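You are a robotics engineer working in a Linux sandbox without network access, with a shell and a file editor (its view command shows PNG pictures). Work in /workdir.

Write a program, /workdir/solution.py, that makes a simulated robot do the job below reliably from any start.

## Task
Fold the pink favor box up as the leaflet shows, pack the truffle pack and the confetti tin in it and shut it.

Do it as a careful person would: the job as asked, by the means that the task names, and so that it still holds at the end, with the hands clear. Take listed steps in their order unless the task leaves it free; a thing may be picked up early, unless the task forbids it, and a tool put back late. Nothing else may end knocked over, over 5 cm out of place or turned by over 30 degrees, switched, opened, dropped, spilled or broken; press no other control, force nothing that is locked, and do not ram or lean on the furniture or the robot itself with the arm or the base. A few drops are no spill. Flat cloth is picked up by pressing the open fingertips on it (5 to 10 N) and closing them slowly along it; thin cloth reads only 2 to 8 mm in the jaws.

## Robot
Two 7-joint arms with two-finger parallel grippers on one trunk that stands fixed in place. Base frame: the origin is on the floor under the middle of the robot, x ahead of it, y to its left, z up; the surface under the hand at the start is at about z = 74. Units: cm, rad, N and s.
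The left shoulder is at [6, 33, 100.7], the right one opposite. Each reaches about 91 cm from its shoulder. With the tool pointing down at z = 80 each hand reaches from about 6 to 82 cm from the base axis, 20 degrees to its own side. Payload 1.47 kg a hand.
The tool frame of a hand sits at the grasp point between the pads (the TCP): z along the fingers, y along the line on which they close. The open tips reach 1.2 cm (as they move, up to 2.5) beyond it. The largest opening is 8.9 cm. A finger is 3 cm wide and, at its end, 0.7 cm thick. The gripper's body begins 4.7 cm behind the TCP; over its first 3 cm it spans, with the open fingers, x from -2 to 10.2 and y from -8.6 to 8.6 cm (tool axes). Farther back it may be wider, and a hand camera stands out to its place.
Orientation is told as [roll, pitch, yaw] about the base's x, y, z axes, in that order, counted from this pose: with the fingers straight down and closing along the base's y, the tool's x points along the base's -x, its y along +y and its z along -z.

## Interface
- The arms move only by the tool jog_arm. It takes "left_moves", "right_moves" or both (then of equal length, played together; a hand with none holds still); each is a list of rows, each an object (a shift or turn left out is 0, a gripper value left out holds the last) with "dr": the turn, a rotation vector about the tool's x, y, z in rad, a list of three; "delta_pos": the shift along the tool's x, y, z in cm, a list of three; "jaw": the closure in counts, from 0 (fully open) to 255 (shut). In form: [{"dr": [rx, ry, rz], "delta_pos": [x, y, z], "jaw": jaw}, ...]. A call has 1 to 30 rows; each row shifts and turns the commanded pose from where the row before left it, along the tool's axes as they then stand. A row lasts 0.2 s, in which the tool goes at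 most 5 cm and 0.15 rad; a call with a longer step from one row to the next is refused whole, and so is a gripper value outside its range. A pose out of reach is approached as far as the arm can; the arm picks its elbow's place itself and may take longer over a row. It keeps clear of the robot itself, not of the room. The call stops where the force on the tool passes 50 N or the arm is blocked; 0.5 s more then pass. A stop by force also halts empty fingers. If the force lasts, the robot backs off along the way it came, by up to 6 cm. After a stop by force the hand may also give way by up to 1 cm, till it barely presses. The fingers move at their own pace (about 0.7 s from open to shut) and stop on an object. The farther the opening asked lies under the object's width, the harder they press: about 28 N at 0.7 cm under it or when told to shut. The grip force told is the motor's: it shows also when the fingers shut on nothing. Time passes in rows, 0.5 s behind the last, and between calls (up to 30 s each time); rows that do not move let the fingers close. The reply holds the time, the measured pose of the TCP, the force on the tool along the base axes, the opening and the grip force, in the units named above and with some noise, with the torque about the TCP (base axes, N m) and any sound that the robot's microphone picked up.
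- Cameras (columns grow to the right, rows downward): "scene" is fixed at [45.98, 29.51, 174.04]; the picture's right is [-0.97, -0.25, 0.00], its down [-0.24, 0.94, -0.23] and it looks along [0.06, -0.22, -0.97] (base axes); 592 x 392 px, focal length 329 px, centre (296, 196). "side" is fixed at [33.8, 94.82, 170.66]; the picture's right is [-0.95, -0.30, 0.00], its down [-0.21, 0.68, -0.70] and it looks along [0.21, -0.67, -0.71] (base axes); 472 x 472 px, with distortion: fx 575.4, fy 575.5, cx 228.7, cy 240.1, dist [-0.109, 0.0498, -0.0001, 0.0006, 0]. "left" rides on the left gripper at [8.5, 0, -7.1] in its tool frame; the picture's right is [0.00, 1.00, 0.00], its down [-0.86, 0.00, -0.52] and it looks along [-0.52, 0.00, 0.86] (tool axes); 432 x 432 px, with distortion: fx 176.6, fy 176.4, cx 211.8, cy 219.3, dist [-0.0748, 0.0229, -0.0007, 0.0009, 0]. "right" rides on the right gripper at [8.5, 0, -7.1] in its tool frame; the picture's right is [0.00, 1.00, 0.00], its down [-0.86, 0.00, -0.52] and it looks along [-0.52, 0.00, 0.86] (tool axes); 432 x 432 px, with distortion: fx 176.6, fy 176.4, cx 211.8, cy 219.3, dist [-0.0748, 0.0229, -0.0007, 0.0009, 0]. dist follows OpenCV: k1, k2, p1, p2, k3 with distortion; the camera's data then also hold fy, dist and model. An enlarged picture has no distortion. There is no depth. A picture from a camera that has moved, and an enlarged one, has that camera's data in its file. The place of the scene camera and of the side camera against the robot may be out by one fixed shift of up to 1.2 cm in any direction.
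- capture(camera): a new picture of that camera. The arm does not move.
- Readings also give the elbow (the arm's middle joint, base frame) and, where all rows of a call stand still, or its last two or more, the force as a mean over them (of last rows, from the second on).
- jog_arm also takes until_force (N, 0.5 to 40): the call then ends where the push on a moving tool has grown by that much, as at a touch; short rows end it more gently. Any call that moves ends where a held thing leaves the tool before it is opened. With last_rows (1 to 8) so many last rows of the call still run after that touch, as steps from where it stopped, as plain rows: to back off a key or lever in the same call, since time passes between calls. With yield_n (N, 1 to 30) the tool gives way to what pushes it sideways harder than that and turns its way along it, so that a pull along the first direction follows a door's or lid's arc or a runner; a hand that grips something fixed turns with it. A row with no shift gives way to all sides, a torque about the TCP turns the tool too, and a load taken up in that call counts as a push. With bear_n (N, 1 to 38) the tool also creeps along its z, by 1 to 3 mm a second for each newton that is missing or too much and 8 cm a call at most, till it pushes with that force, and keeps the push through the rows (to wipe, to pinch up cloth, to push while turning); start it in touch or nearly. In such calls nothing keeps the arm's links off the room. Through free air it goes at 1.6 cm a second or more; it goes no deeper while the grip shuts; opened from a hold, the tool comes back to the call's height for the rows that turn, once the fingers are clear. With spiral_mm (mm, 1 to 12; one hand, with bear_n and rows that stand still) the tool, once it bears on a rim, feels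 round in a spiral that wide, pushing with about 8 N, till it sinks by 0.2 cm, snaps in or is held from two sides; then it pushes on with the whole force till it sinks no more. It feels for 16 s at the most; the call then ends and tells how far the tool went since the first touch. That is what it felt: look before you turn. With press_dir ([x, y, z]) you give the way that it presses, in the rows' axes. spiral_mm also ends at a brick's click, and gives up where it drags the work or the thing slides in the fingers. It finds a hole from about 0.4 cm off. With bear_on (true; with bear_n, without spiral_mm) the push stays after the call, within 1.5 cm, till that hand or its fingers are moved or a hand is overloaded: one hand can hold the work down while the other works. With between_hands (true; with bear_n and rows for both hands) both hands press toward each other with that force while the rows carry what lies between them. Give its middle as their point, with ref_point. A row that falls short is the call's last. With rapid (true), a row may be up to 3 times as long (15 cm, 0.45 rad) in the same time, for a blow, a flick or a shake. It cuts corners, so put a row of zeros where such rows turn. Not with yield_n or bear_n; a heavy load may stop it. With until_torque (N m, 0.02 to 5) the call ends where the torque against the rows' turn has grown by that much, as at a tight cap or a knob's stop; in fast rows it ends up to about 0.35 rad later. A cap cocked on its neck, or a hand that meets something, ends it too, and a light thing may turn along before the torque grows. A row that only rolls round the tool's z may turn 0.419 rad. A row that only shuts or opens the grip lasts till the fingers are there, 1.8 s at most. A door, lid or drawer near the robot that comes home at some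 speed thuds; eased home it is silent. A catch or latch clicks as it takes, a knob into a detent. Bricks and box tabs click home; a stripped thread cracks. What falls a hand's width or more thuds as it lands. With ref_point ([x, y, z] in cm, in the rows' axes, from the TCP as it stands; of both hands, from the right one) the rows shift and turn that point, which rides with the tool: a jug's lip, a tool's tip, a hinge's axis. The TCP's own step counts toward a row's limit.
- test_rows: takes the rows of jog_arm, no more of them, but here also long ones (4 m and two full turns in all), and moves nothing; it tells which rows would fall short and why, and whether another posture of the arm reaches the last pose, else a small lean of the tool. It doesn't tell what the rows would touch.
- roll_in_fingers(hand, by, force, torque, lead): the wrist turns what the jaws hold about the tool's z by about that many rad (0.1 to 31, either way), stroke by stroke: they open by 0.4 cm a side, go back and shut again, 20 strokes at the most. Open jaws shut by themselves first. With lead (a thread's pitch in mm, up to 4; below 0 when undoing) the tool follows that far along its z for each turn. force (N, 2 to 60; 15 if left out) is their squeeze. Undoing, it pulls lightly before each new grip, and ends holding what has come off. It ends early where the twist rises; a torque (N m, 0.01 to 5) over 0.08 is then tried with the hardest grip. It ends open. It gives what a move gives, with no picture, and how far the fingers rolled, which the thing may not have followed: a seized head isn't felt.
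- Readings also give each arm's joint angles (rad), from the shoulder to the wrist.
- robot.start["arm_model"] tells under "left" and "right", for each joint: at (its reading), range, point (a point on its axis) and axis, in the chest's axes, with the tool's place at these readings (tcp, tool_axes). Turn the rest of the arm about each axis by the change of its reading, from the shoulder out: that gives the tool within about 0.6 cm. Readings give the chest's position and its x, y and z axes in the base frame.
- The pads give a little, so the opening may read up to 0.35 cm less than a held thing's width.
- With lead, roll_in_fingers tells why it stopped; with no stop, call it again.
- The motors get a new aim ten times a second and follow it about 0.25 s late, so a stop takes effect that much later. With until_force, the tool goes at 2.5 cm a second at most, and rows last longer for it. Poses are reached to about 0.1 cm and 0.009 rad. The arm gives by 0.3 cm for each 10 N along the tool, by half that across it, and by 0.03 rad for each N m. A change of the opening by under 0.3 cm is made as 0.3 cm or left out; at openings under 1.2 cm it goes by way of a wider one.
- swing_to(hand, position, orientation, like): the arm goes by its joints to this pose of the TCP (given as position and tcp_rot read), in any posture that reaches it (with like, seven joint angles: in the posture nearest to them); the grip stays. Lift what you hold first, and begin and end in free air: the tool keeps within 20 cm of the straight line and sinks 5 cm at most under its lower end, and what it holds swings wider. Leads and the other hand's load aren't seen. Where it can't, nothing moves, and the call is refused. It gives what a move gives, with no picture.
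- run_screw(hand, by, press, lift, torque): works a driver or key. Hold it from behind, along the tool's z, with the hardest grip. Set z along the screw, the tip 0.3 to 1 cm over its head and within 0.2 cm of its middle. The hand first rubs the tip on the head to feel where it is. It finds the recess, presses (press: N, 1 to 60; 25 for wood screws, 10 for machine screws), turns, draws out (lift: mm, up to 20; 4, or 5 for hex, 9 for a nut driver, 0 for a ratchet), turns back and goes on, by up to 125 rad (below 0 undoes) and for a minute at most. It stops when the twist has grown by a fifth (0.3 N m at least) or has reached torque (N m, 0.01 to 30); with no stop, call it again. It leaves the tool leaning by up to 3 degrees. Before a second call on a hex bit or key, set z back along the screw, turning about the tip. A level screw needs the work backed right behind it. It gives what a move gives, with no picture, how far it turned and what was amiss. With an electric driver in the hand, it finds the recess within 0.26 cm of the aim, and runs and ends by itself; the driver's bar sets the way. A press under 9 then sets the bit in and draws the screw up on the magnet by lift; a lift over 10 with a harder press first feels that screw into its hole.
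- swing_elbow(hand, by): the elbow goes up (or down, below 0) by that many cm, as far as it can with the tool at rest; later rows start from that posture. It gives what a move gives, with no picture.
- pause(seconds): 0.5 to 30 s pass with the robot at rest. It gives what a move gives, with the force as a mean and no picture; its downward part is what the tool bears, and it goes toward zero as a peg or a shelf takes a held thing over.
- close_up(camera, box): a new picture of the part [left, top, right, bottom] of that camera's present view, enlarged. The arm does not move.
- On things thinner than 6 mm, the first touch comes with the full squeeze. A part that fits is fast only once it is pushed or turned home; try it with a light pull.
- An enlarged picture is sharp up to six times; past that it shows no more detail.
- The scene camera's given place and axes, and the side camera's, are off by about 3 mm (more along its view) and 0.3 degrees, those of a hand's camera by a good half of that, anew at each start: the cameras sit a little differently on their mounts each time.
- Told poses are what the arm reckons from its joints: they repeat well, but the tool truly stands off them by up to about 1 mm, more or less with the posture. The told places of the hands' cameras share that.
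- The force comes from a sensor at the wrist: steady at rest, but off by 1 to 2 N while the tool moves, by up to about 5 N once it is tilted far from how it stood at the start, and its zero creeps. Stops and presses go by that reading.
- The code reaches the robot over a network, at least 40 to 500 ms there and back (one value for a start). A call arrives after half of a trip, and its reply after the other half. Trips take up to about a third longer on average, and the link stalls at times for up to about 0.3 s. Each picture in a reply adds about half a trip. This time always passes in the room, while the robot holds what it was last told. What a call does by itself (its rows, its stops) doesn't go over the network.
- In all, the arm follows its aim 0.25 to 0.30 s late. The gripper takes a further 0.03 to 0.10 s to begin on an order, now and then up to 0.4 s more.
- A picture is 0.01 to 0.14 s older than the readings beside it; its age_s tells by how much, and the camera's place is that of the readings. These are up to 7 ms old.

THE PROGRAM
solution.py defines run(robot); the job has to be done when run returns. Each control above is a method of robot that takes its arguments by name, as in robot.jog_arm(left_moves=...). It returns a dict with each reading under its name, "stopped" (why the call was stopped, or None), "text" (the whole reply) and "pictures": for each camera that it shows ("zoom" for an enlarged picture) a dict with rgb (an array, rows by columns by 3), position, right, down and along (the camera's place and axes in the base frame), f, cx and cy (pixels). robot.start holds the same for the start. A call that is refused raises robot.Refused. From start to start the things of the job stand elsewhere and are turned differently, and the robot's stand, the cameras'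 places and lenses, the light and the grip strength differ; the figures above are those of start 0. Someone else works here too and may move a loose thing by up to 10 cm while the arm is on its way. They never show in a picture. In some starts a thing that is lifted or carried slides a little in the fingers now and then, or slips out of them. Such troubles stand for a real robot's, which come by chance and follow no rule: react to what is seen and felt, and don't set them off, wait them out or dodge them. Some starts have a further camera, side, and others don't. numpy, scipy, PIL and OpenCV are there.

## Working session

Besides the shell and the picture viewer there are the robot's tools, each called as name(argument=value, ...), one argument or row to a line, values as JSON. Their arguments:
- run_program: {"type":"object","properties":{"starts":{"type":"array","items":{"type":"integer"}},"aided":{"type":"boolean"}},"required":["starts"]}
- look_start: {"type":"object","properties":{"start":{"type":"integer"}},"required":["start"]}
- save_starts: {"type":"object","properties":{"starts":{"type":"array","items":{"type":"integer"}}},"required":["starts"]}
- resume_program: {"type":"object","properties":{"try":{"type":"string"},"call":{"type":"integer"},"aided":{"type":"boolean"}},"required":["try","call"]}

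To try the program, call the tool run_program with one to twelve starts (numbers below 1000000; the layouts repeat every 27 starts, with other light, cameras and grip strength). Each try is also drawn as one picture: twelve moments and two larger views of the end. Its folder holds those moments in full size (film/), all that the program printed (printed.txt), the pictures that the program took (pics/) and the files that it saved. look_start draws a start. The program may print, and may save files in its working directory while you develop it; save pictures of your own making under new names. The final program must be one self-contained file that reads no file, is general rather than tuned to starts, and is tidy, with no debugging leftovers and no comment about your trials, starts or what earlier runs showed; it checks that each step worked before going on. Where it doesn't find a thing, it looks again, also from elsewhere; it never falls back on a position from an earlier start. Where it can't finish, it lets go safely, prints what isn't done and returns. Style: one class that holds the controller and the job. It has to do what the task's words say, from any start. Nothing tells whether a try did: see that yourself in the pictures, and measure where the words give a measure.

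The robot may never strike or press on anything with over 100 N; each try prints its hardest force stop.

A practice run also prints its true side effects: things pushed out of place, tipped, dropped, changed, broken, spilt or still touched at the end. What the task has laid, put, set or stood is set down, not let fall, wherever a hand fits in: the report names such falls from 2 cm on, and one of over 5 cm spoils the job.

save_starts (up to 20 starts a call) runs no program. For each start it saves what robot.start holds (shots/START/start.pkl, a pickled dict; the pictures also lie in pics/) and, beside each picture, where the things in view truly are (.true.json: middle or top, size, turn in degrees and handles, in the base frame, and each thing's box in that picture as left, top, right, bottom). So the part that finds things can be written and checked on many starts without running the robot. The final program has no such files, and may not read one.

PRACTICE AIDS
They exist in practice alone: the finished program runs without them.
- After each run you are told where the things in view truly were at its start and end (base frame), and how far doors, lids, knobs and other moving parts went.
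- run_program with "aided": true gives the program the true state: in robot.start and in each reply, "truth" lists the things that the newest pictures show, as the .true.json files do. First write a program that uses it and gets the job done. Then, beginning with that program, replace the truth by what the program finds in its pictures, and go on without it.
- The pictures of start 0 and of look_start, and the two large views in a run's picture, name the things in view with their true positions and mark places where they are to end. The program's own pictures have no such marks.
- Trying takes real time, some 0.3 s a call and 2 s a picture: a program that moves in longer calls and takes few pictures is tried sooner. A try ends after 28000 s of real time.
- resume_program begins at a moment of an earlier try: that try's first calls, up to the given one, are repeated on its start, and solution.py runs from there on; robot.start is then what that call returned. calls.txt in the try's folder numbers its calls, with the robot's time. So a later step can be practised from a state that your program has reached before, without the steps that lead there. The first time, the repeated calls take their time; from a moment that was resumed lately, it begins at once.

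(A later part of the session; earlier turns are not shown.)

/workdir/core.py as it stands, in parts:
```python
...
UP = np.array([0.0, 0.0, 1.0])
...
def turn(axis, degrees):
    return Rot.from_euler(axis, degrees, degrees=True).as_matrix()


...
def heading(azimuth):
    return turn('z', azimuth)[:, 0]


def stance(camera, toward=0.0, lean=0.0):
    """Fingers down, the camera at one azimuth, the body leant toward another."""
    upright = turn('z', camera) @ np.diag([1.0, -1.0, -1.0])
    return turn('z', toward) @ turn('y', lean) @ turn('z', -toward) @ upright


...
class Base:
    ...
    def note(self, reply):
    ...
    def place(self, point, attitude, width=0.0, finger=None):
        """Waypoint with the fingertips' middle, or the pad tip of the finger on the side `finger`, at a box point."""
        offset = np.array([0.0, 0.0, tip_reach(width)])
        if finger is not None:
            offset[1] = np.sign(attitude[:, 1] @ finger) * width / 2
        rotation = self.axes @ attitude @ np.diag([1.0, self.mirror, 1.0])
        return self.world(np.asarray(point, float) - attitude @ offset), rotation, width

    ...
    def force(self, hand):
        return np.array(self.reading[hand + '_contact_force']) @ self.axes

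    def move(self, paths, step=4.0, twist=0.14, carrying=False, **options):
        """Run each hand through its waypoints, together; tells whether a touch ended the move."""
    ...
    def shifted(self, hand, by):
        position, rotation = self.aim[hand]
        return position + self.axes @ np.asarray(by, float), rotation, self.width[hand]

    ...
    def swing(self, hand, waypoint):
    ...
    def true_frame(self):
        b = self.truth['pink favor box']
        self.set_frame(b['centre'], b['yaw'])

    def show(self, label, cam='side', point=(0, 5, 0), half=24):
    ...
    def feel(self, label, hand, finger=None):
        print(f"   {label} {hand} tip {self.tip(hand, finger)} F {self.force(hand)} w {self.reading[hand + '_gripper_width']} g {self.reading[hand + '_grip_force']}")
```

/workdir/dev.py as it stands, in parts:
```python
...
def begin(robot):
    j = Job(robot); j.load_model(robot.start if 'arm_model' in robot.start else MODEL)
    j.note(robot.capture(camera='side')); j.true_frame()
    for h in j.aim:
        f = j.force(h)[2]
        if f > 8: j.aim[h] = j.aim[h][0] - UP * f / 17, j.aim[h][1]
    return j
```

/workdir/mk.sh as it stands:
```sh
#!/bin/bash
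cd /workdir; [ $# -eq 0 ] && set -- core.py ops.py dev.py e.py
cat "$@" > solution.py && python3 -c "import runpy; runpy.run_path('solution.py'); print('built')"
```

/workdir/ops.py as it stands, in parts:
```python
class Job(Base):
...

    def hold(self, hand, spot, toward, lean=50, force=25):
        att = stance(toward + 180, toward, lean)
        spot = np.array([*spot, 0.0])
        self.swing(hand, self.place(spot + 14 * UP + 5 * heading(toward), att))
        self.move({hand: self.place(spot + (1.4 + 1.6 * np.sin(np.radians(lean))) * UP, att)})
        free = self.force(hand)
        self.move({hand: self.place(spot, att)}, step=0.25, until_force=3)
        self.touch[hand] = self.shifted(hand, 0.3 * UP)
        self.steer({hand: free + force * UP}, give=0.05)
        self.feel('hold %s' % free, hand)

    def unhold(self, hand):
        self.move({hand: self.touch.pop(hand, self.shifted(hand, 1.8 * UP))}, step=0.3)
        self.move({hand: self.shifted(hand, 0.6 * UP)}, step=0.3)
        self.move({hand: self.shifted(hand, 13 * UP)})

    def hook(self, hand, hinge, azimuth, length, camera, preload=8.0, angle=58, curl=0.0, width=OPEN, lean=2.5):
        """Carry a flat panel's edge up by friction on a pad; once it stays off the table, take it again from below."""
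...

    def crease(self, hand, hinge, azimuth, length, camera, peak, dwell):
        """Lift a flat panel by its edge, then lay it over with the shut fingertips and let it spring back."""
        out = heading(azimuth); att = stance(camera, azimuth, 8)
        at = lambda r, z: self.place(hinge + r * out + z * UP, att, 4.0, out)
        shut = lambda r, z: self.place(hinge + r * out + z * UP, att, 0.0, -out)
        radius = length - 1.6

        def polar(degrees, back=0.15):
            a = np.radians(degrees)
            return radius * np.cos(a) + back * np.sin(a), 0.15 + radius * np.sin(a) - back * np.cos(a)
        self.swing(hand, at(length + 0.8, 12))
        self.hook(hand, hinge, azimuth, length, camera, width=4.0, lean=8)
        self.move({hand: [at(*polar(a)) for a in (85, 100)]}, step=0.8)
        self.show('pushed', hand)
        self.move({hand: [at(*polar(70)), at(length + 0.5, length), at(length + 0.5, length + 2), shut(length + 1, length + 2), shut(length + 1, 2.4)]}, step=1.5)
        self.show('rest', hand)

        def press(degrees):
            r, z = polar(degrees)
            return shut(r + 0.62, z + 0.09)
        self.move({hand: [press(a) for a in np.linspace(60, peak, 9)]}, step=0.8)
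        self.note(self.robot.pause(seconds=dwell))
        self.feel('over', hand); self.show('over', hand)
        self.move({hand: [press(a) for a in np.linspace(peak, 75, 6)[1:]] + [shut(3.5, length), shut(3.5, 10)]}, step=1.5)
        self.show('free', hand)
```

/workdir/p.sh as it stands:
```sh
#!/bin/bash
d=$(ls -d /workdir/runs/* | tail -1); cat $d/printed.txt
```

resume_program(
  try="039_start20",
  call=244,
  aided=true,
)

```text
start 20: the program ran to its end; ended at 606 s after 49 calls; force stops 0; side effects: favor lid is still touched; picture: runs/040_start20/film.png
truly, at the start (base frame, cm): pink favor box middle [56.3, -4.6, 74.1], turned 0.0 degrees; truffle pack middle [54.7, -32.8, 74.9], turned 177.0 degrees; pink favor box inside top [56.3, -4.5, 74.3], turned 0.0 degrees; confetti tin middle [70.2, 27.6, 74.9], turned -93.0 degrees; pink favor box left front ear middle [44.8, -13.9, 74.1], turned to -0.0 degrees (shut 90.0, open 0.0); pink favor box inner wall middle [56.3, -20.5, 74.1], turned to -0.0 degrees (shut 90.0, open 0.0); pink favor box wall top middle [56.3, -17.4, 74.1], turned to -0.0 degrees (shut 90.0, open 0.0); pink favor box front wall middle [56.3, -14.2, 74.1], turned to -0.0 degrees (shut 90.0, open 0.0); pink favor box left side middle [44.8, -4.6, 74.1], turned to -0.0 degrees (shut 90.0, open 0.0); coupe glass middle [54.1, -41.7, 78.4], turned -90.0 degrees; pink favor box left back ear middle [44.8, 4.6, 74.1], turned to 0.0 degrees (shut 90.0, open 0.0); coupe glass middle [51.5, -51.5, 78.4], turned -90.0 degrees; pink favor box right front ear middle [67.8, -13.9, 74.1], turned to -0.0 degrees (shut 90.0, open 0.0); coupe glass middle [61.9, -48.1, 78.4], turned -90.0 degrees; coupe glass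 middle [69.3, -41.2, 78.4], turned -90.0 degrees; pink favor box back wall middle [56.3, 4.9, 74.1], turned to -0.0 degrees (shut 90.0, open 0.0)
truly, at the end (base frame, cm): pink favor box middle [55.0, -4.2, 74.6], turned 0.0 degrees; truffle pack middle [54.7, -32.8, 74.9], turned 177.0 degrees; pink favor box inside top [55.0, -4.0, 74.7], turned 0.0 degrees; confetti tin middle [70.2, 27.6, 74.9], turned -93.0 degrees; pink favor box lid middle [55.1, 14.3, 74.1], turned to 0.0 degrees (shut 90.0, open 0.0); pink favor box back wall middle [55.1, 5.3, 74.1], turned to 3.6 degrees (shut 90.0, open 0.0); pink favor box lid flap middle [55.1, 20.0, 76.5], turned to 101.7 degrees (shut 90.0, open 0.0); pink favor box left back ear middle [49.3, 2.6, 77.1], turned to 83.8 degrees (shut 90.0, open 0.0); pink favor box right back ear middle [60.8, 2.6, 77.1], turned to 84.5 degrees (shut 90.0, open 0.0); pink favor box left lid wing middle [44.8, 14.6, 74.2], turned to 0.3 degrees (shut 90.0, open 0.0); pink favor box right lid wing middle [65.4, 14.6, 74.2], turned to 0.1 degrees (shut 90.0, open 0.0); pink favor box left side middle [46.3, -4.0, 77.4], turned to 88.7 degrees (shut 90.0, open 0.0); pink favor box right side middle [63.8, -4.0, 77.4], turned to 88.7 degrees (shut 90.0, open 0.0); pink favor box inner wall middle [55.0, -10.0, 78.0], turned to 100.3 degrees (shut 90.0, open 0.0); pink favor box wall top middle [55.0, -10.2, 80.7], turned to 78.9 degrees (shut 90.0, open 0.0); pink favor box front wall middle [55.0, -10.7, 77.8], turned to 89.6 degrees (shut 90.0, open 0.0)
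truly, parts that move: pink favor box left front ear turns from 90 (shut) to 0 (open) degrees: -0 at the start, -0 to 90 on the way, 89.6 at the end; pink favor box inner wall turns from 90 (shut) to 0 (open) degrees: -0 at the start, -0 to 102.7 on the way, 100.3 at the end; pink favor box wall top turns from 90 (shut) to 0 (open) degrees: -0 at the start, -0 to 78.9 on the way, 78.9 at the end; pink favor box front wall turns from 90 (shut) to 0 (open) degrees: -0 at the start, -0 to 90.4 on the way, 89.6 at the end; pink favor box left side turns from 90 (shut) to 0 (open) degrees: -0 at the start, -0 to 90 on the way, 88.7 at the end; pink favor box left back ear turns from 90 (shut) to 0 (open) degrees: 0 at the start, 0 to 89.3 on the way, 83.8 at the end; pink favor box right front ear turns from 90 (shut) to 0 (open) degrees: -0 at the start, -0 to 90 on the way, 89.6 at the end; pink favor box back wall turns from 90 (shut) to 0 (open) degrees: -0 at the start, -0 to 85.4 on the way, 3.6 at the end
None
   press left tip [ 0.08 27.26  0.36] F [-1.5  0.5  4.3] w 0.0 g 21.0
520s released: bw=3 fw=90 iw=100 lbe=84 lfe=90 ls=89 ld=-3 rfe=90 rs=89 wt=79 | box [55.0, -4.2, 74.3] 0.0 1
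{'name': 'pink favor box back wall', 'centre': [55.1, 5.3, 74.2], 'moves': 'turns', 'axis': [1.0, 0.0, 0.0], 'pivot': [55.0, 2.5, 74.1], 'now': 2.9, 'shut_open': [90.0, 0.0]}
{'name': 'pink favor box lid', 'centre': [55.1, 14.3, 74.2], 'moves': 'turns', 'axis': [1.0, 0.0, 0.0], 'pivot': [55.1, 8.2, 74.3], 'now': -2.7, 'shut_open': [90.0, 0.0]}
   hold [-0.5 -0.3 -0.7] right tip [ 0.1  16.56  1.17] F [-0.7 -0.6 23.8] w 0.0 g 20.9
538s held: ld=0 rbe=84 | box [55.0, -4.2, 74.6] 0.0 4
542s aft off:  | box [55.0, -4.2, 74.6] 0.0 4
   preload left tip [ 0.09 29.46  0.02] F [0.9 8.  1.7] w 4.14 g 4.1
   lifted left tip [ 0.11 29.12  1.72] F [ 2.3  8.3 -0.2] w 4.14 g 4.5
   preload left tip [ 0.04 29.46  0.02] F [0.4 4.8 2.2] w 4.07 g 2.0
   lifted left tip [ 0.04 29.05  1.78] F [ 2.2  4.3 -2.2] w 4.07 g 1.7
575s pushed: lf=90 | box [55.0, -4.2, 74.6] 0.0 4
579s rest: lf=46 | box [55.0, -4.2, 74.6] 0.0 4
   over left tip [ 0.1  22.01  0.78] F [2.  1.9 2.2] w 0.0 g 21.7
601s over: lf=169 | box [55.0, -4.2, 74.6] 0.0 4
605s free: lf=102 | box [55.0, -4.2, 74.6] 0.0 4
605s flap:  | box [55.0, -4.2, 74.6] 0.0 4
```

```bash
cd /workdir
python3 - <<'EOF'
s=open('ops.py').read()
s=s.replace("shut = lambda r, z: self.place(hinge + r * out + z * UP, att, 0.0, -out)","shut = lambda r, z: self.place(hinge + r * out + z * UP, stance(camera, azimuth, 18), 0.0, -out)")
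s=s.replace("return shut(r + 0.62, z + 0.09)","return shut(r + 0.59, z - 0.19)")
s=s.replace("for a in (85, 100)]","for a in (80, 92)]")
open('ops.py','w').write(s)
EOF
cat > e.py <<'EOF'


def run(robot):
    j = begin(robot)
    fore, aft = j.fore, j.aft
    j.move({aft: j.shifted(aft, (0, 4, 8))})
    for side, peak in ((1, 160), (-1, 166)):
        j.crease(aft, np.array([8.17 * side, 20.4, 0.0]), 90 - 90 * side, 4.93, 90, peak, 10)
        j.move({aft: j.shifted(aft, (0, 6, 6))})
        j.show('wing', 'side', (0, 12, 3))
    j.unhold(fore)
    j.show('free', 'side', (0, 12, 3))
EOF
./mk.sh; tail -1 runs/040_start20/calls.txt
```

```text
built
293 605.7 s close_up
```

resume_program(
  try="040_start20",
  call=293,
  aided=true,
)

```text
start 20: the program crashed; ended at 648 s after 26 calls; force stops 0; side effects: favor lid is still touched; picture: runs/041_start20/film.png
truly, at the start (base frame, cm): pink favor box middle [56.3, -4.6, 74.1], turned 0.0 degrees; truffle pack middle [54.7, -32.8, 74.9], turned 177.0 degrees; pink favor box inside top [56.3, -4.5, 74.3], turned 0.0 degrees; confetti tin middle [70.2, 27.6, 74.9], turned -93.0 degrees; pink favor box left front ear middle [44.8, -13.9, 74.1], turned to -0.0 degrees (shut 90.0, open 0.0); pink favor box inner wall middle [56.3, -20.5, 74.1], turned to -0.0 degrees (shut 90.0, open 0.0); pink favor box wall top middle [56.3, -17.4, 74.1], turned to -0.0 degrees (shut 90.0, open 0.0); pink favor box front wall middle [56.3, -14.2, 74.1], turned to -0.0 degrees (shut 90.0, open 0.0); pink favor box left side middle [44.8, -4.6, 74.1], turned to -0.0 degrees (shut 90.0, open 0.0); coupe glass middle [54.1, -41.7, 78.4], turned -90.0 degrees; pink favor box left back ear middle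 [44.8, 4.6, 74.1], turned to 0.0 degrees (shut 90.0, open 0.0); coupe glass middle [51.5, -51.5, 78.4], turned -90.0 degrees; pink favor box right front ear middle [67.8, -13.9, 74.1], turned to -0.0 degrees (shut 90.0, open 0.0); coupe glass middle [61.9, -48.1, 78.4], turned -90.0 degrees; coupe glass middle [69.3, -41.2, 78.4], turned -90.0 degrees; pink favor box back wall middle [56.3, 4.9, 74.1], turned to -0.0 degrees (shut 90.0, open 0.0)
truly, at the end (base frame, cm): pink favor box middle [55.0, -4.2, 74.6], turned 0.0 degrees; truffle pack middle [54.7, -32.8, 74.9], turned 177.0 degrees; confetti tin middle [70.2, 27.6, 74.9], turned -93.0 degrees; pink favor box lid middle [55.1, 14.3, 74.1], turned to 0.0 degrees (shut 90.0, open 0.0); pink favor box back wall middle [55.0, 5.3, 74.1], turned to 3.6 degrees (shut 90.0, open 0.0); pink favor box lid flap middle [55.1, 20.0, 76.5], turned to 101.7 degrees (shut 90.0, open 0.0); pink favor box right lid wing middle [64.7, 14.6, 75.7], turned to 46.2 degrees (shut 90.0, open 0.0); pink favor box left back ear middle [49.3, 2.6, 77.1], turned to 83.8 degrees (shut 90.0, open 0.0); pink favor box right back ear middle [60.8, 2.6, 77.1], turned to 84.5 degrees (shut 90.0, open 0.0); pink favor box left lid wing middle [44.7, 14.6, 74.2], turned to 0.3 degrees (shut 90.0, open 0.0); pink favor box left side middle [46.3, -4.0, 77.4], turned to 88.7 degrees (shut 90.0, open 0.0); pink favor box right side middle [63.8, -4.0, 77.4], turned to 88.7 degrees (shut 90.0, open 0.0); pink favor box inner wall middle [55.0, -10.0, 78.0], turned to 100.3 degrees (shut 90.0, open 0.0); pink favor box wall top middle [55.0, -10.2, 80.7], turned to 78.9 degrees (shut 90.0, open 0.0); pink favor box front wall middle [55.0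, -10.7, 77.9], turned to 89.6 degrees (shut 90.0, open 0.0); pink favor box right front ear middle [60.8, -10.3, 77.9], turned to 89.6 degrees (shut 90.0, open 0.0)
truly, parts that move: pink favor box left front ear turns from 90 (shut) to 0 (open) degrees: -0 at the start, -0 to 89.6 on the way, 89.6 at the end; pink favor box inner wall turns from 90 (shut) to 0 (open) degrees: -0 at the start, -0 to 101.8 on the way, 100.3 at the end; pink favor box wall top turns from 90 (shut) to 0 (open) degrees: -0 at the start, -0 to 78.9 on the way, 78.9 at the end; pink favor box front wall turns from 90 (shut) to 0 (open) degrees: -0 at the start, -0 to 89.7 on the way, 89.6 at the end; pink favor box left side turns from 90 (shut) to 0 (open) degrees: -0 at the start, -0 to 88.7 on the way, 88.7 at the end; pink favor box left back ear turns from 90 (shut) to 0 (open) degrees: 0 at the start, 0 to 83.9 on the way, 83.8 at the end; pink favor box right front ear turns from 90 (shut) to 0 (open) degrees: -0 at the start, -0 to 89.6 on the way, 89.6 at the end; pink favor box back wall turns from 90 (shut) to 0 (open) degrees: -0 at the start, -0 to 3.6 on the way, 3.6 at the end
   preload left tip [13.01 20.39  0.01] F [ 7.9 -0.6  2.2] w 4.11 g 3.7
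   lifted left tip [12.62 20.4   1.86] F [11.  -0.9  0.6] w 4.22 g 5.3
   preload left tip [12.97 20.42 -0.02] F [5.7 0.5 1.3] w 4.07 g 2.5
   lifted left tip [12.4  20.41  1.91] F [ 5.9 -0.1 -1. ] w 4.07 g 2.9
644s pushed: bw=4 fw=90 iw=100 lbe=84 ls=89 lf=102 rbe=84 rlw=91 rs=89 wt=79 | box [55.0, -4.2, 74.6] 0.0 4
time_s: 647.5
left_position: [68.98, 16.21, 83.28]
left_tcp_rot: [-0.269, 0.0, -1.571]
left_contact_force: [0.6, 0.1, -0.6]
left_ft_torque: [-0.02, 0.12, 0.0]
left_gripper_width: 0.0
left_grip_force: 21.8
left_joint angles: [0.239, 1.203, -0.016, 0.513, 0.079, 1.688, 1.801]
left_elbow: [34.42, 26.09, 106.31]
left hand out of reach, approached as far as the arm can: row 8 (row 8: the arm is stretch
Traceback (most recent call last):
  File "solution.py", line 491, in run
    j.crease(aft, np.array([8.17 * side, 20.4, 0.0]), 90 - 90 * side, 4.93, 90, peak, 10)
    ~~~~~~~~^^^^^^^^^^^^^^^^^^^^^^^^^^^^^^^^^^^^^^^^^^^^^^^^^^^^^^^^^^^^^^^^^^^^^^^^^^^^^
  File "solution.py", line 462, in crease
    self.move({hand: [at(*polar(70)), at(length + 0.5, length), at(length + 0.5, length + 2), shut(length + 1, length + 2), shut(length + 1, 2.4)]}, step=1.5)
    ~~~~~~~~~^^^^^^^^^^^^^^^^^^^^^^^^^^^^^^^^^^^^^^^^^^^^^^^^^^^^^^^^^^^^^^^^^^^^^^^^^^^^^^^^^^^^^^^^^^^^^^^^^^^^^^^^^^^^^^^^^^^^^^^^^^^^^^^^^^^^^^^^^^^^^^^^^
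  File "solution.py", line 142, in move
    raise Trouble('a place is out of reach')
<run_path>.Trouble: a place is out of reach
```

```bash
cd /workdir && python3 - <<'EOF'
s=open('ops.py').read()
a=s.index("    def crease(")
s=s[:a]+'''    def crease(self, hand, hinge, azimuth, length, camera, peak, dwell, width=4.0, lean=8, first=100):
        """Lift a flat panel by its edge, then lay it over with the shut fingertips and let it spring back."""
        out = heading(azimuth)
        at = lambda r, z: self.place(hinge + r * out + z * UP, stance(camera, azimuth, lean), width, out)
        shut = lambda r, z, tilt=0: self.place(hinge + r * out + z * UP, stance(camera, azimuth, tilt), 0.0, -out)
        radius = length - 1.6
        clear = length * np.cos(np.radians(0.45 * first)) + 1.5

        def polar(degrees, back=0.15):
            a = np.radians(degrees)
            return radius * np.cos(a) + back * np.sin(a), 0.15 + radius * np.sin(a) - back * np.cos(a)

        def press(degrees):
            r, z = polar(degrees)
            tilt = np.interp(degrees, (70, 160), (0, 16))
            return shut(r + 0.62, z - 0.62 * np.sin(np.radians(tilt)), tilt)
        self.swing(hand, at(length + 0.8, 12))
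        self.hook(hand, hinge, azimuth, length, camera, width=width, lean=lean)
        self.move({hand: [at(*polar(a)) for a in (80, first)]}, step=0.8)
        self.show('pushed', hand)
        self.move({hand: [at(*polar(70)), at(clear, length), at(clear, length + 2), shut(clear, length + 2), shut(clear, 2.6)]}, step=1.5)
        self.show('rest', hand)
        self.move({hand: [press(a) for a in np.linspace(70, peak, 9)]}, step=0.8)
        self.note(self.robot.pause(seconds=dwell))
        self.feel('over', hand); self.show('over', hand)
        self.move({hand: [press(a) for a in np.linspace(peak, 70, 6)[1:]] + [shut(3.0, length), shut(3.0, 10)]}, step=1.5)
        self.show('free', hand)
'''
open('ops.py','w').write(s)
EOF
./mk.sh
```

```text
built
```

resume_program(
  try="040_start20",
  call=293,
  aided=true,
)

```text
start 20: the program ran to its end; ended at 736 s after 69 calls; force stops 0; side effects: none; picture: runs/042_start20/film.png
truly, at the start (base frame, cm): pink favor box middle [56.3, -4.6, 74.1], turned 0.0 degrees; truffle pack middle [54.7, -32.8, 74.9], turned 177.0 degrees; pink favor box inside top [56.3, -4.5, 74.3], turned 0.0 degrees; confetti tin middle [70.2, 27.6, 74.9], turned -93.0 degrees; pink favor box left front ear middle [44.8, -13.9, 74.1], turned to -0.0 degrees (shut 90.0, open 0.0); pink favor box inner wall middle [56.3, -20.5, 74.1], turned to -0.0 degrees (shut 90.0, open 0.0); pink favor box wall top middle [56.3, -17.4, 74.1], turned to -0.0 degrees (shut 90.0, open 0.0); pink favor box front wall middle [56.3, -14.2, 74.1], turned to -0.0 degrees (shut 90.0, open 0.0); pink favor box left side middle [44.8, -4.6, 74.1], turned to -0.0 degrees (shut 90.0, open 0.0); coupe glass middle [54.1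, -41.7, 78.4], turned -90.0 degrees; pink favor box left back ear middle [44.8, 4.6, 74.1], turned to 0.0 degrees (shut 90.0, open 0.0); coupe glass middle [51.5, -51.5, 78.4], turned -90.0 degrees; pink favor box right front ear middle [67.8, -13.9, 74.1], turned to -0.0 degrees (shut 90.0, open 0.0); coupe glass middle [61.9, -48.1, 78.4], turned -90.0 degrees; coupe glass middle [69.3, -41.2, 78.4], turned -90.0 degrees; pink favor box back wall middle [56.3, 4.9, 74.1], turned to -0.0 degrees (shut 90.0, open 0.0)
truly, at the end (base frame, cm): pink favor box middle [54.9, -4.3, 74.1], turned 0.0 degrees; truffle pack middle [54.7, -32.8, 74.9], turned 177.0 degrees; confetti tin middle [70.2, 27.6, 74.9], turned -93.0 degrees; pink favor box lid flap middle [54.9, 19.6, 78.2], turned to 101.7 degrees (shut 90.0, open 0.0); pink favor box lid middle [54.9, 14.2, 75.3], turned to -0.0 degrees (shut 90.0, open 0.0); pink favor box left lid wing middle [47.0, 14.3, 77.4], turned to 97.0 degrees (shut 90.0, open 0.0); pink favor box right lid wing middle [63.0, 14.3, 77.4], turned to 93.8 degrees (shut 90.0, open 0.0); pink favor box left back ear middle [49.1, 2.3, 77.1], turned to 83.8 degrees (shut 90.0, open 0.0); pink favor box right back ear middle [60.7, 2.3, 77.1], turned to 84.5 degrees (shut 90.0, open 0.0); pink favor box back wall middle [54.9, 5.2, 74.4], turned to 5.6 degrees (shut 90.0, open 0.0); pink favor box left side middle [46.2, -4.3, 77.0], turned to 88.7 degrees (shut 90.0, open 0.0); pink favor box right side middle [63.6, -4.3, 77.0], turned to 88.7 degrees (shut 90.0, open 0.0); pink favor box wall top middle [54.9, -10.7, 79.9], turned to 78.9 degrees (shut 90.0, open 0.0); pink favor box inner wall middle [54.9, -10.3, 77.2], turned to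 100.3 degrees (shut 90.0, open 0.0); pink favor box left front ear middle [49.1, -10.6, 77.1], turned to 89.6 degrees (shut 90.0, open 0.0); pink favor box right front ear middle [60.7, -10.7, 77.1], turned to 89.6 degrees (shut 90.0, open 0.0)
truly, parts that move: pink favor box left front ear turns from 90 (shut) to 0 (open) degrees: -0 at the start, -0 to 89.6 on the way, 89.6 at the end; pink favor box inner wall turns from 90 (shut) to 0 (open) degrees: -0 at the start, -0 to 100.3 on the way, 100.3 at the end; pink favor box wall top turns from 90 (shut) to 0 (open) degrees: -0 at the start, -0 to 78.9 on the way, 78.9 at the end; pink favor box front wall turns from 90 (shut) to 0 (open) degrees: -0 at the start, -0 to 89.6 on the way, 89.6 at the end; pink favor box left side turns from 90 (shut) to 0 (open) degrees: -0 at the start, -0 to 88.7 on the way, 88.7 at the end; pink favor box left back ear turns from 90 (shut) to 0 (open) degrees: 0 at the start, 0 to 83.8 on the way, 83.8 at the end; pink favor box right front ear turns from 90 (shut) to 0 (open) degrees: -0 at the start, -0 to 89.6 on the way, 89.6 at the end; pink favor box back wall turns from 90 (shut) to 0 (open) degrees: -0 at the start, -0 to 5.6 on the way, 5.6 at the end
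   preload left tip [13.02 20.43 -0.03] F [ 8.9 -0.7  2.1] w 4.14 g 3.8
   lifted left tip [12.62 20.43  1.79] F [10.1 -0.4 -0.1] w 4.14 g 5.0
   preload left tip [12.98 20.41  0.01] F [5.1 0.7 1.5] w 4.07 g 2.2
   lifted left tip [12.47 20.41  1.85] F [ 6.3  0.  -0.9] w 4.07 g 3.2
643s pushed: bw=4 fw=90 iw=100 lbe=84 ls=89 lf=102 rbe=84 rfe=90 rlw=98 rs=89 wt=79 | box [55.0, -4.2, 74.6] 0.0 4
647s rest: rlw=50 | box [55.0, -4.2, 74.6] 0.0 4
   over left tip [ 5.63 20.34  1.4 ] F [0.6 0.8 2.7] w 0.0 g 22.0
662s over: rlw=157 | box [55.0, -4.2, 74.6] 0.0 4
666s free: rlw=94 | box [55.0, -4.2, 74.6] 0.0 4
668s wing: lfe=90 | box [55.0, -4.2, 74.6] 0.0 4
   preload left tip [-13.01  20.35   0.02] F [-7.  -1.5  2.5] w 4.11 g 4.1
   lifted left tip [-12.65  20.38   1.79] F [-6.4 -2.1  0.2] w 4.11 g 3.9
   preload left tip [-12.99  20.34   0.03] F [-4.3 -0.2  3.5] w 4.07 g 2.4
   lifted left tip [-12.61  20.42   1.79] F [-3.4 -0.4 -0.7] w 4.07 g 2.3
704s pushed: llw=97 | box [55.0, -4.2, 74.6] 0.0 4
708s rest: llw=50 | box [55.0, -4.2, 74.6] 0.0 4
   over left tip [-5.4  20.4   1.21] F [1.  0.2 3.7] w 0.0 g 21.8
723s over: llw=162 | box [55.0, -4.2, 74.6] 0.0 4
726s free: llw=97 | box [55.0, -4.2, 74.6] 0.0 4
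729s wing:  | box [55.0, -4.2, 74.6] 0.0 4
735s free: bw=6 | box [54.9, -4.3, 74.1] 0.0 0
```

```bash
cd /workdir
cat >> ops.py <<'EOF'

    def tip_tray(self):
        fore = self.fore
        hinge = np.array([0, 6.64, 0.15])

        def wall(tilt, width=0.0, lift=0.0):
            spin = turn('x', -tilt)
            return self.place(hinge + spin @ (np.array([0, -6.33, 2.2 + lift]) - hinge), spin @ stance(0), width)
        self.swing(fore, wall(0, 3, 14))
        self.move({fore: wall(0, 3)}, step=2)
        self.move({fore: wall(0)}, step=0.6)
        self.move({fore: [wall(t) for t in np.r_[np.linspace(0, 42, 8)[1:], np.linspace(42, 0, 8)]]}, step=1.0)
        self.move({fore: wall(0, 3)}, step=0.6)
        self.move({fore: wall(0, 3, 14)})

    def shut(self):
        fore, aft = self.fore, self.aft

        def lid(wall, top, along=10.0, lean=35, sink=0.0):
            a, b = np.radians(wall), np.radians(wall + top)
            point = (np.array([0, 6.64, 0.15]) + 5.69 * np.array([0, np.cos(a), np.sin(a)]) + along * np.array([0, np.cos(b), np.sin(b)])
                     + (0.7 - sink) * np.array([0, np.sin(b), -np.cos(b)]))
            return self.place(point, stance(0, 90, lean))

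        def report(label):
            self.feel(label, aft); self.feel('', fore); self.show('', aft)
        self.hold(fore, (0, -6.9), -90, lean=25, force=20, height=5.9)
        self.swing(aft, self.place((0, 30, 14), stance(0, 90, 35)))
        self.move({aft: [self.place((0, 28, 1.2), stance(0, 90, 35)), lid(6, 0)]}, step=2)
        self.move({aft: [lid(a, 0) for a in np.linspace(6, 88, 10)[1:]]}, step=1.5)
        report('up')
        for top in (15, 30, 42, 55):
            self.move({aft: [lid(88, top - 7), lid(88, top)]}, step=0.8)
            report('lid')
        self.move({fore: self.touch.pop(fore)}, step=0.3)
        self.move({fore: self.shifted(fore, (0, -1, 1))}, step=0.3)
        self.move({fore: self.shifted(fore, (0, -8, 3))})
        report('let go')
        for top in (65, 72, 80, 88):
            self.move({aft: lid(89, top, lean=35 - (top - 55) / 2, sink=0.01 * (top - 55))}, step=0.5, twist=0.05)
            report('lid')
        for _ in range(4):
            self.move({aft: self.shifted(aft, (0, 0, -0.25))}, step=0.2)
            report('press')
            if self.force(aft)[2] > 12: break
        self.move({aft: self.shifted(aft, (0, 0, 2.0))}, step=0.3)
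        report('off')
EOF
python3 - <<'EOF'
s=open('/workdir/ops.py').read()
s=s.replace("def hold(self, hand, spot, toward, lean=50, force=25):","def hold(self, hand, spot, toward, lean=50, force=25, height=0.0):").replace("spot = np.array([*spot, 0.0])","spot = np.array([*spot, height])")
s=s.replace("self.move({hand: self.place(spot, att)}, step=0.25, until_force=3)","self.move({hand: self.place(spot - 0.5 * UP, att)}, step=0.25, until_force=3)")
open('/workdir/ops.py','w').write(s)
EOF
cat > e.py <<'EOF'


def run(robot):
    j = begin(robot)
    j.move({j.aft: j.shifted(j.aft, (0, 8, 8))})
    j.tip_tray(); j.show('tipped'); j.true_frame()
    j.shut()
    j.show('end')
EOF
./mk.sh; tail -1 runs/042_start20/calls.txt
```

```text
built
362 735.1 s close_up
```

resume_program(
  try="042_start20",
  call=362,
  aided=true,
)

```text
start 20: the program ran to its end; ended at 825 s after 54 calls; force stops 0; side effects: favor lid is still touched; picture: runs/043_start20/film.png
truly, at the start (base frame, cm): pink favor box middle [56.3, -4.6, 74.1], turned 0.0 degrees; truffle pack middle [54.7, -32.8, 74.9], turned 177.0 degrees; pink favor box inside top [56.3, -4.5, 74.3], turned 0.0 degrees; confetti tin middle [70.2, 27.6, 74.9], turned -93.0 degrees; pink favor box left front ear middle [44.8, -13.9, 74.1], turned to -0.0 degrees (shut 90.0, open 0.0); pink favor box inner wall middle [56.3, -20.5, 74.1], turned to -0.0 degrees (shut 90.0, open 0.0); pink favor box wall top middle [56.3, -17.4, 74.1], turned to -0.0 degrees (shut 90.0, open 0.0); pink favor box front wall middle [56.3, -14.2, 74.1], turned to -0.0 degrees (shut 90.0, open 0.0); pink favor box left side middle [44.8, -4.6, 74.1], turned to -0.0 degrees (shut 90.0, open 0.0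); coupe glass middle [54.1, -41.7, 78.4], turned -90.0 degrees; pink favor box left back ear middle [44.8, 4.6, 74.1], turned to 0.0 degrees (shut 90.0, open 0.0); coupe glass middle [51.5, -51.5, 78.4], turned -90.0 degrees; pink favor box right front ear middle [67.8, -13.9, 74.1], turned to -0.0 degrees (shut 90.0, open 0.0); coupe glass middle [61.9, -48.1, 78.4], turned -90.0 degrees; coupe glass middle [69.3, -41.2, 78.4], turned -90.0 degrees; pink favor box back wall middle [56.3, 4.9, 74.1], turned to -0.0 degrees (shut 90.0, open 0.0)
truly, at the end (base frame, cm): pink favor box middle [54.7, -5.4, 74.1], turned 0.0 degrees; truffle pack middle [54.7, -32.8, 74.9], turned 177.0 degrees; confetti tin middle [70.2, 27.6, 74.9], turned -93.0 degrees; pink favor box lid middle [54.7, -4.6, 81.0], turned to 80.8 degrees (shut 90.0, open 0.0); pink favor box lid flap middle [54.7, -10.6, 79.8], turned to 101.3 degrees (shut 90.0, open 0.0); pink favor box wall top middle [54.7, -11.7, 79.9], turned to 80.4 degrees (shut 90.0, open 0.0); pink favor box inner wall middle [54.7, -11.4, 77.2], turned to 98.8 degrees (shut 90.0, open 0.0); pink favor box front wall middle [54.7, -12.1, 77.0], turned to 89.6 degrees (shut 90.0, open 0.0); pink favor box right lid wing middle [62.8, -5.3, 79.0], turned to 93.8 degrees (shut 90.0, open 0.0); pink favor box left lid wing middle [46.8, -5.3, 79.0], turned to 96.9 degrees (shut 90.0, open 0.0); pink favor box right front ear middle [60.5, -11.7, 77.0], turned to 89.6 degrees (shut 90.0, open 0.0); pink favor box back wall middle [54.7, 1.4, 77.0], turned to 88.1 degrees (shut 90.0, open 0.0); pink favor box right side middle [63.4, -5.4, 77.0], turned to 89.5 degrees (shut 90.0, open 0.0); pink favor box left side middle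 [46.1, -5.4, 77.0], turned to 89.5 degrees (shut 90.0, open 0.0); pink favor box right back ear middle [60.5, 1.0, 77.0], turned to 89.5 degrees (shut 90.0, open 0.0); pink favor box left back ear middle [49.0, 0.9, 77.0], turned to 89.5 degrees (shut 90.0, open 0.0)
truly, parts that move: pink favor box left front ear turns from 90 (shut) to 0 (open) degrees: -0 at the start, -0 to 90.5 on the way, 89.6 at the end; pink favor box inner wall turns from 90 (shut) to 0 (open) degrees: -0 at the start, -0 to 101.1 on the way, 98.8 at the end; pink favor box wall top turns from 90 (shut) to 0 (open) degrees: -0 at the start, -0 to 80.4 on the way, 80.4 at the end; pink favor box front wall turns from 90 (shut) to 0 (open) degrees: -0 at the start, -0 to 90.4 on the way, 89.6 at the end; pink favor box left side turns from 90 (shut) to 0 (open) degrees: -0 at the start, -0 to 89.5 on the way, 89.5 at the end; pink favor box left back ear turns from 90 (shut) to 0 (open) degrees: 0 at the start, 0 to 90 on the way, 89.5 at the end; pink favor box right front ear turns from 90 (shut) to 0 (open) degrees: -0 at the start, -0 to 90.3 on the way, 89.6 at the end; pink favor box back wall turns from 90 (shut) to 0 (open) degrees: -0 at the start, -0 to 90.4 on the way, 88.1 at the end
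0.16 -6.91  5.85] F [-2.  -0.9 20.5] w 0.0 g 20.7
788s : bw=90 ld=10 | box [55.0, -4.3, 74.2] 0.0 0
   lid left tip [ 0.05  2.75 15.06] F [-0.2  1.5 -0.4] w 0.0 g 21.9
    right tip [ 0.17 -6.92  5.85] F [-2.2 -1.1 21. ] w 0.0 g 21.1
790s : ld=24 | box [55.0, -4.3, 74.2] 0.0 0
   lid left tip [ 0.01  0.95 13.98] F [-1.   1.3  0. ] w 0.0 g 22.5
    right tip [ 0.17 -6.9   5.85] F [-2.  -0.8 20.6] w 0.0 g 21.0
793s : ld=36 | box [55.0, -4.3, 74.2] 0.0 0
   lid left tip [-0.03 -0.72 12.46] F [-0.4  1.4  0.3] w 0.0 g 22.0
    right tip [ 0.18 -6.9   5.85] F [-1.8 -0.8 20.5] w 0.0 g 20.6
795s : ld=48 | box [55.0, -4.3, 74.2] 0.0 0
   let go left tip [ 0.   -0.71 12.44] F [-0.4  0.9  0.7] w 0.0 g 21.6
    right tip [  0.06 -15.96  10.27] F [-0.1  0.4 -0.1] w 0.0 g 21.8
802s : lbe=90 lfe=90 rbe=90 | box [55.0, -4.4, 74.1] 0.0 0
   lid left tip [-0.02 -2.01 10.84] F [0.1 0.7 0.9] w 0.0 g 21.8
    right tip [  0.08 -15.95  10.26] F [-0.5  0.1  0. ] w 0.0 g 21.6
805s : ld=58 | box [54.9, -4.9, 74.1] 0.0 0
   lid left tip [-0.01 -2.58  9.65] F [-0.7  0.2  1.6] w 0.0 g 21.7
    right tip [  0.08 -15.95  10.26] F [-0.5  0.1  0. ] w 0.0 g 21.7
807s : ld=66 | box [54.8, -5.1, 74.1] 0.0 0
   lid left tip [-0.06 -3.07  8.16] F [-0.6  0.3  1.1] w 0.0 g 21.7
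    right tip [  0.08 -15.95  10.26] F [-0.5  0.1 -0.1] w 0.0 g 21.6
810s : ld=76 | box [54.7, -5.3, 74.1] 0.0 0
   lid left tip [-0.01 -3.21  6.82] F [ 0.7 -0.1  1.5] w 0.0 g 22.0
    right tip [  0.08 -15.96  10.26] F [-0.4  0.4 -0.2] w 0.0 g 21.7
812s : ld=85 | box [54.7, -5.4, 74.1] 0.0 0
   press left tip [-0.02 -3.24  6.53] F [0.3 0.1 1.1] w 0.0 g 21.4
    right tip [  0.08 -15.95  10.26] F [-0.4  0.4 -0.1] w 0.0 g 21.3
814s : ld=87 | box [54.7, -5.4, 74.1] 0.0 0
   press left tip [-0.02 -3.25  6.27] F [0.2 0.1 1.1] w 0.0 g 21.6
    right tip [  0.08 -15.95  10.26] F [-0.4  0.3 -0.1] w 0.0 g 21.5
816s : ld=88 | box [54.7, -5.4, 74.1] 0.0 0
   press left tip [-0.02 -3.24  6.05] F [0.2 0.1 1.5] w 0.0 g 21.9
    right tip [  0.08 -15.95  10.26] F [-0.4  0.5 -0.1] w 0.0 g 22.3
818s : ld=90 | box [54.7, -5.4, 74.1] 0.0 0
   press left tip [-0.01 -3.26  5.81] F [0.4 0.2 1.9] w 0.0 g 22.0
    right tip [  0.08 -15.95  10.26] F [-0.4  0.5 -0.2] w 0.0 g 22.0
820s : ld=92 | box [54.7, -5.4, 74.1] 0.0 0
   off left tip [-0.03 -3.27  7.77] F [0.3 0.5 0.4] w 0.0 g 21.4
    right tip [  0.09 -15.95  10.25] F [-0.3  0.4 -0.3] w 0.0 g 21.7
823s : bw=88 ld=81 | box [54.7, -5.4, 74.2] 0.0 0
823s end:  | box [54.7, -5.4, 74.2] 0.0 0
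```

```bash
cd /workdir && ./p.sh | head -12; tail -1 runs/043_start20/calls.txt; cat > e.py <<'EOF'


def run(robot):
    j = begin(robot); aft = j.aft
    j.move({aft: j.shifted(aft, (0, 0, -1.7))}, step=0.3)
    for _ in range(9):
        j.move({aft: j.shifted(aft, (0, 0, -0.25))}, step=0.2)
        j.feel('press', aft); j.show('', aft)
        if j.force(aft)[2] > 14: break
    print(j.reading['text'][-400:])
    j.note(robot.pause(seconds=20))
    j.move({aft: j.shifted(aft, (0, 0, 6.0))}, step=0.3)
    j.move({aft: j.shifted(aft, (0, 12, 8.0))})
    j.show('end')
EOF
./mk.sh; grep -rn "SOUND" runs/*/printed.txt | head
```

```text
757s tipped: bw=14 fw=90 iw=100 lbe=83 lfe=90 llw=97 ls=89 lf=102 rbe=84 rfe=90 rlw=94 rs=89 wt=79 | box [54.9, -4.3, 74.1] 0.0 0
      SOUND heard: click, click
   hold [-0.8  0.2  0.2] right tip [ 0.14 -6.89  5.85] F [-1.7  0.  20.2] w 0.0 g 21.0
   up left tip [-0.    7.9  15.78] F [-0.8  0.8 -0.7] w 0.0 g 22.1
    right tip [ 0.16 -6.91  5.85] F [-2.  -0.8 20.3] w 0.0 g 20.9
785s : bw=83 iw=99 lfe=90 ld=7 wt=80 | box [55.0, -4.3, 74.2] 0.0 0
   lid left tip [ 0.01  5.24 15.8 ] F [-0.4  1.4 -0.4] w 0.0 g 21.7
    right tip [ 0.16 -6.91  5.85] F [-2.  -0.9 20.5] w 0.0 g 20.7
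788s : bw=90 ld=10 | box [55.0, -4.3, 74.2] 0.0 0
   lid left tip [ 0.05  2.75 15.06] F [-0.2  1.5 -0.4] w 0.0 g 21.9
    right tip [ 0.17 -6.92  5.85] F [-2.2 -1.1 21. ] w 0.0 g 21.1
790s : ld=24 | box [55.0, -4.3, 74.2] 0.0 0
416 824.1 s close_up
built
runs/043_start20/printed.txt:2:      SOUND heard: click, click
```

resume_program(
  try="043_start20",
  call=416,
  aided=true,
)

```text
start 20: the program ran to its end; ended at 870 s after 20 calls; force stops 0; side effects: none; picture: runs/044_start20/film.png
truly, at the start (base frame, cm): pink favor box middle [56.3, -4.6, 74.1], turned 0.0 degrees; truffle pack middle [54.7, -32.8, 74.9], turned 177.0 degrees; pink favor box inside top [56.3, -4.5, 74.3], turned 0.0 degrees; confetti tin middle [70.2, 27.6, 74.9], turned -93.0 degrees; pink favor box left front ear middle [44.8, -13.9, 74.1], turned to -0.0 degrees (shut 90.0, open 0.0); pink favor box inner wall middle [56.3, -20.5, 74.1], turned to -0.0 degrees (shut 90.0, open 0.0); pink favor box wall top middle [56.3, -17.4, 74.1], turned to -0.0 degrees (shut 90.0, open 0.0); pink favor box front wall middle [56.3, -14.2, 74.1], turned to -0.0 degrees (shut 90.0, open 0.0); pink favor box left side middle [44.8, -4.6, 74.1], turned to -0.0 degrees (shut 90.0, open 0.0); coupe glass middle [54.1, -41.7, 78.4], turned -90.0 degrees; pink favor box left back ear middle [44.8, 4.6, 74.1], turned to 0.0 degrees (shut 90.0, open 0.0); coupe glass middle [51.5, -51.5, 78.4], turned -90.0 degrees; pink favor box right front ear middle [67.8, -13.9, 74.1], turned to -0.0 degrees (shut 90.0, open 0.0); coupe glass middle [61.9, -48.1, 78.4], turned -90.0 degrees; coupe glass middle [69.3, -41.2, 78.4], turned -90.0 degrees; pink favor box back wall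 middle [56.3, 4.9, 74.1], turned to -0.0 degrees (shut 90.0, open 0.0)
truly, at the end (base frame, cm): pink favor box middle [54.7, -5.4, 74.2], turned 0.0 degrees; truffle pack middle [54.7, -32.8, 74.9], turned 177.0 degrees; pink favor box inside top [54.7, -5.2, 74.3], turned 0.0 degrees; confetti tin middle [70.2, 27.6, 74.9], turned -93.0 degrees; pink favor box lid flap middle [54.7, -0.7, 89.3], turned to 101.3 degrees (shut 90.0, open 0.0); pink favor box lid middle [54.7, 3.1, 84.5], turned to 54.8 degrees (shut 90.0, open 0.0); pink favor box wall top middle [54.7, -11.7, 79.9], turned to 80.4 degrees (shut 90.0, open 0.0); pink favor box front wall middle [54.7, -12.1, 77.0], turned to 89.6 degrees (shut 90.0, open 0.0); pink favor box inner wall middle [54.7, -11.4, 77.2], turned to 98.8 degrees (shut 90.0, open 0.0); pink favor box right lid wing middle [62.8, 1.0, 84.2], turned to 93.8 degrees (shut 90.0, open 0.0); pink favor box left lid wing middle [46.7, 1.0, 84.2], turned to 96.4 degrees (shut 90.0, open 0.0); pink favor box right front ear middle [60.4, -11.7, 77.0], turned to 89.6 degrees (shut 90.0, open 0.0); pink favor box back wall middle [54.7, 3.1, 76.4], turned to 51.3 degrees (shut 90.0, open 0.0); pink favor box right back ear middle [60.4, 1.1, 77.0], turned to 87.2 degrees (shut 90.0, open 0.0); pink favor box left back ear middle [49.0, 1.1, 77.0], turned to 87.2 degrees (shut 90.0, open 0.0); pink favor box right side middle [63.4, -5.4, 77.0], turned to 89.9 degrees (shut 90.0, open 0.0)
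truly, parts that move: pink favor box left front ear turns from 90 (shut) to 0 (open) degrees: -0 at the start, -0 to -0 on the way, -0 at the end; pink favor box inner wall turns from 90 (shut) to 0 (open) degrees: -0 at the start, -0 to 101.1 on the way, 98.8 at the end; pink favor box wall top turns from 90 (shut) to 0 (open) degrees: -0 at the start, -0 to 80.4 on the way, 80.4 at the end; pink favor box front wall turns from 90 (shut) to 0 (open) degrees: -0 at the start, -0 to 89.6 on the way, 89.6 at the end; pink favor box left side turns from 90 (shut) to 0 (open) degrees: -0 at the start, -0 to 89.9 on the way, 89.9 at the end; pink favor box left back ear turns from 90 (shut) to 0 (open) degrees: 0 at the start, 0 to 92.6 on the way, 87.2 at the end; pink favor box right front ear turns from 90 (shut) to 0 (open) degrees: -0 at the start, -0 to 90.3 on the way, 89.6 at the end; pink favor box back wall turns from 90 (shut) to 0 (open) degrees: -0 at the start, -0 to 90.5 on the way, 51.3 at the end
   press left tip [ 0.15 -2.15  5.82] F [0.2 0.3 1.6] w 0.0 g 21.7
828s : bw=88 fw=90 iw=99 lbe=90 llw=96 ls=90 ld=94 lf=101 rbe=90 rfe=90 rlw=94 rs=90 wt=80 | box [54.7, -5.4, 74.1] 0.0 0
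   press left tip [ 0.17 -2.14  5.58] F [ 0.3 -0.4  2. ] w 0.0 g 21.6
831s : ld=95 | box [54.7, -5.4, 74.1] 0.0 0
   press left tip [ 0.16 -2.18  5.52] F [-1.1  0.8  4.6] w 0.0 g 21.4
833s :  | box [54.7, -5.4, 74.1] 0.0 0
   press left tip [ 0.18 -2.34  5.44] F [-2.1  0.   7.1] w 0.0 g 22.3
835s : bw=90 lbe=92 ld=94 lf=104 | box [54.7, -5.4, 74.1] 0.0 0
   press left tip [ 0.18 -2.35  5.42] F [-3.2  0.5  9. ] w 0.0 g 22.0
837s :  | box [54.7, -5.4, 74.1] 0.0 0
   press left tip [ 0.18 -2.36  5.39] F [-3.4  1.  12.6] w 0.0 g 21.7
839s :  | box [54.7, -5.4, 74.1] 0.0 0
   press left tip [ 0.16 -2.33  5.37] F [-5.1  2.4 15.9] w 0.0 g 21.9
841s :  | box [54.8, -5.4, 74.1] 0.0 0
tact_force: [-0.5, 0.4, -0.3]
right_ft_torque: [-0.04, -0.07, -0.07]
right_gripper_width: 0.0
right_grip_force: 21.8
right_joint angles: [0.08, 0.232, 0.003, 2.107, 0.592, 0.855, -1.894]
right_elbow: [17.8, -32.0, 128.0]
left joints allow a turn about the tool's z of: [4.189, -2.967]
chest position: [-0.03, 0.01, 100.71]
chest axes: [[1.0, 0.0, 0.0004], [0.0, 1.0, -0.0001], [-0.0004, 0.0001, 1.0]]
869s end: bw=51 lbe=87 ld=55 lf=101 rbe=87 | box [54.7, -5.4, 74.2] 0.0 0
```

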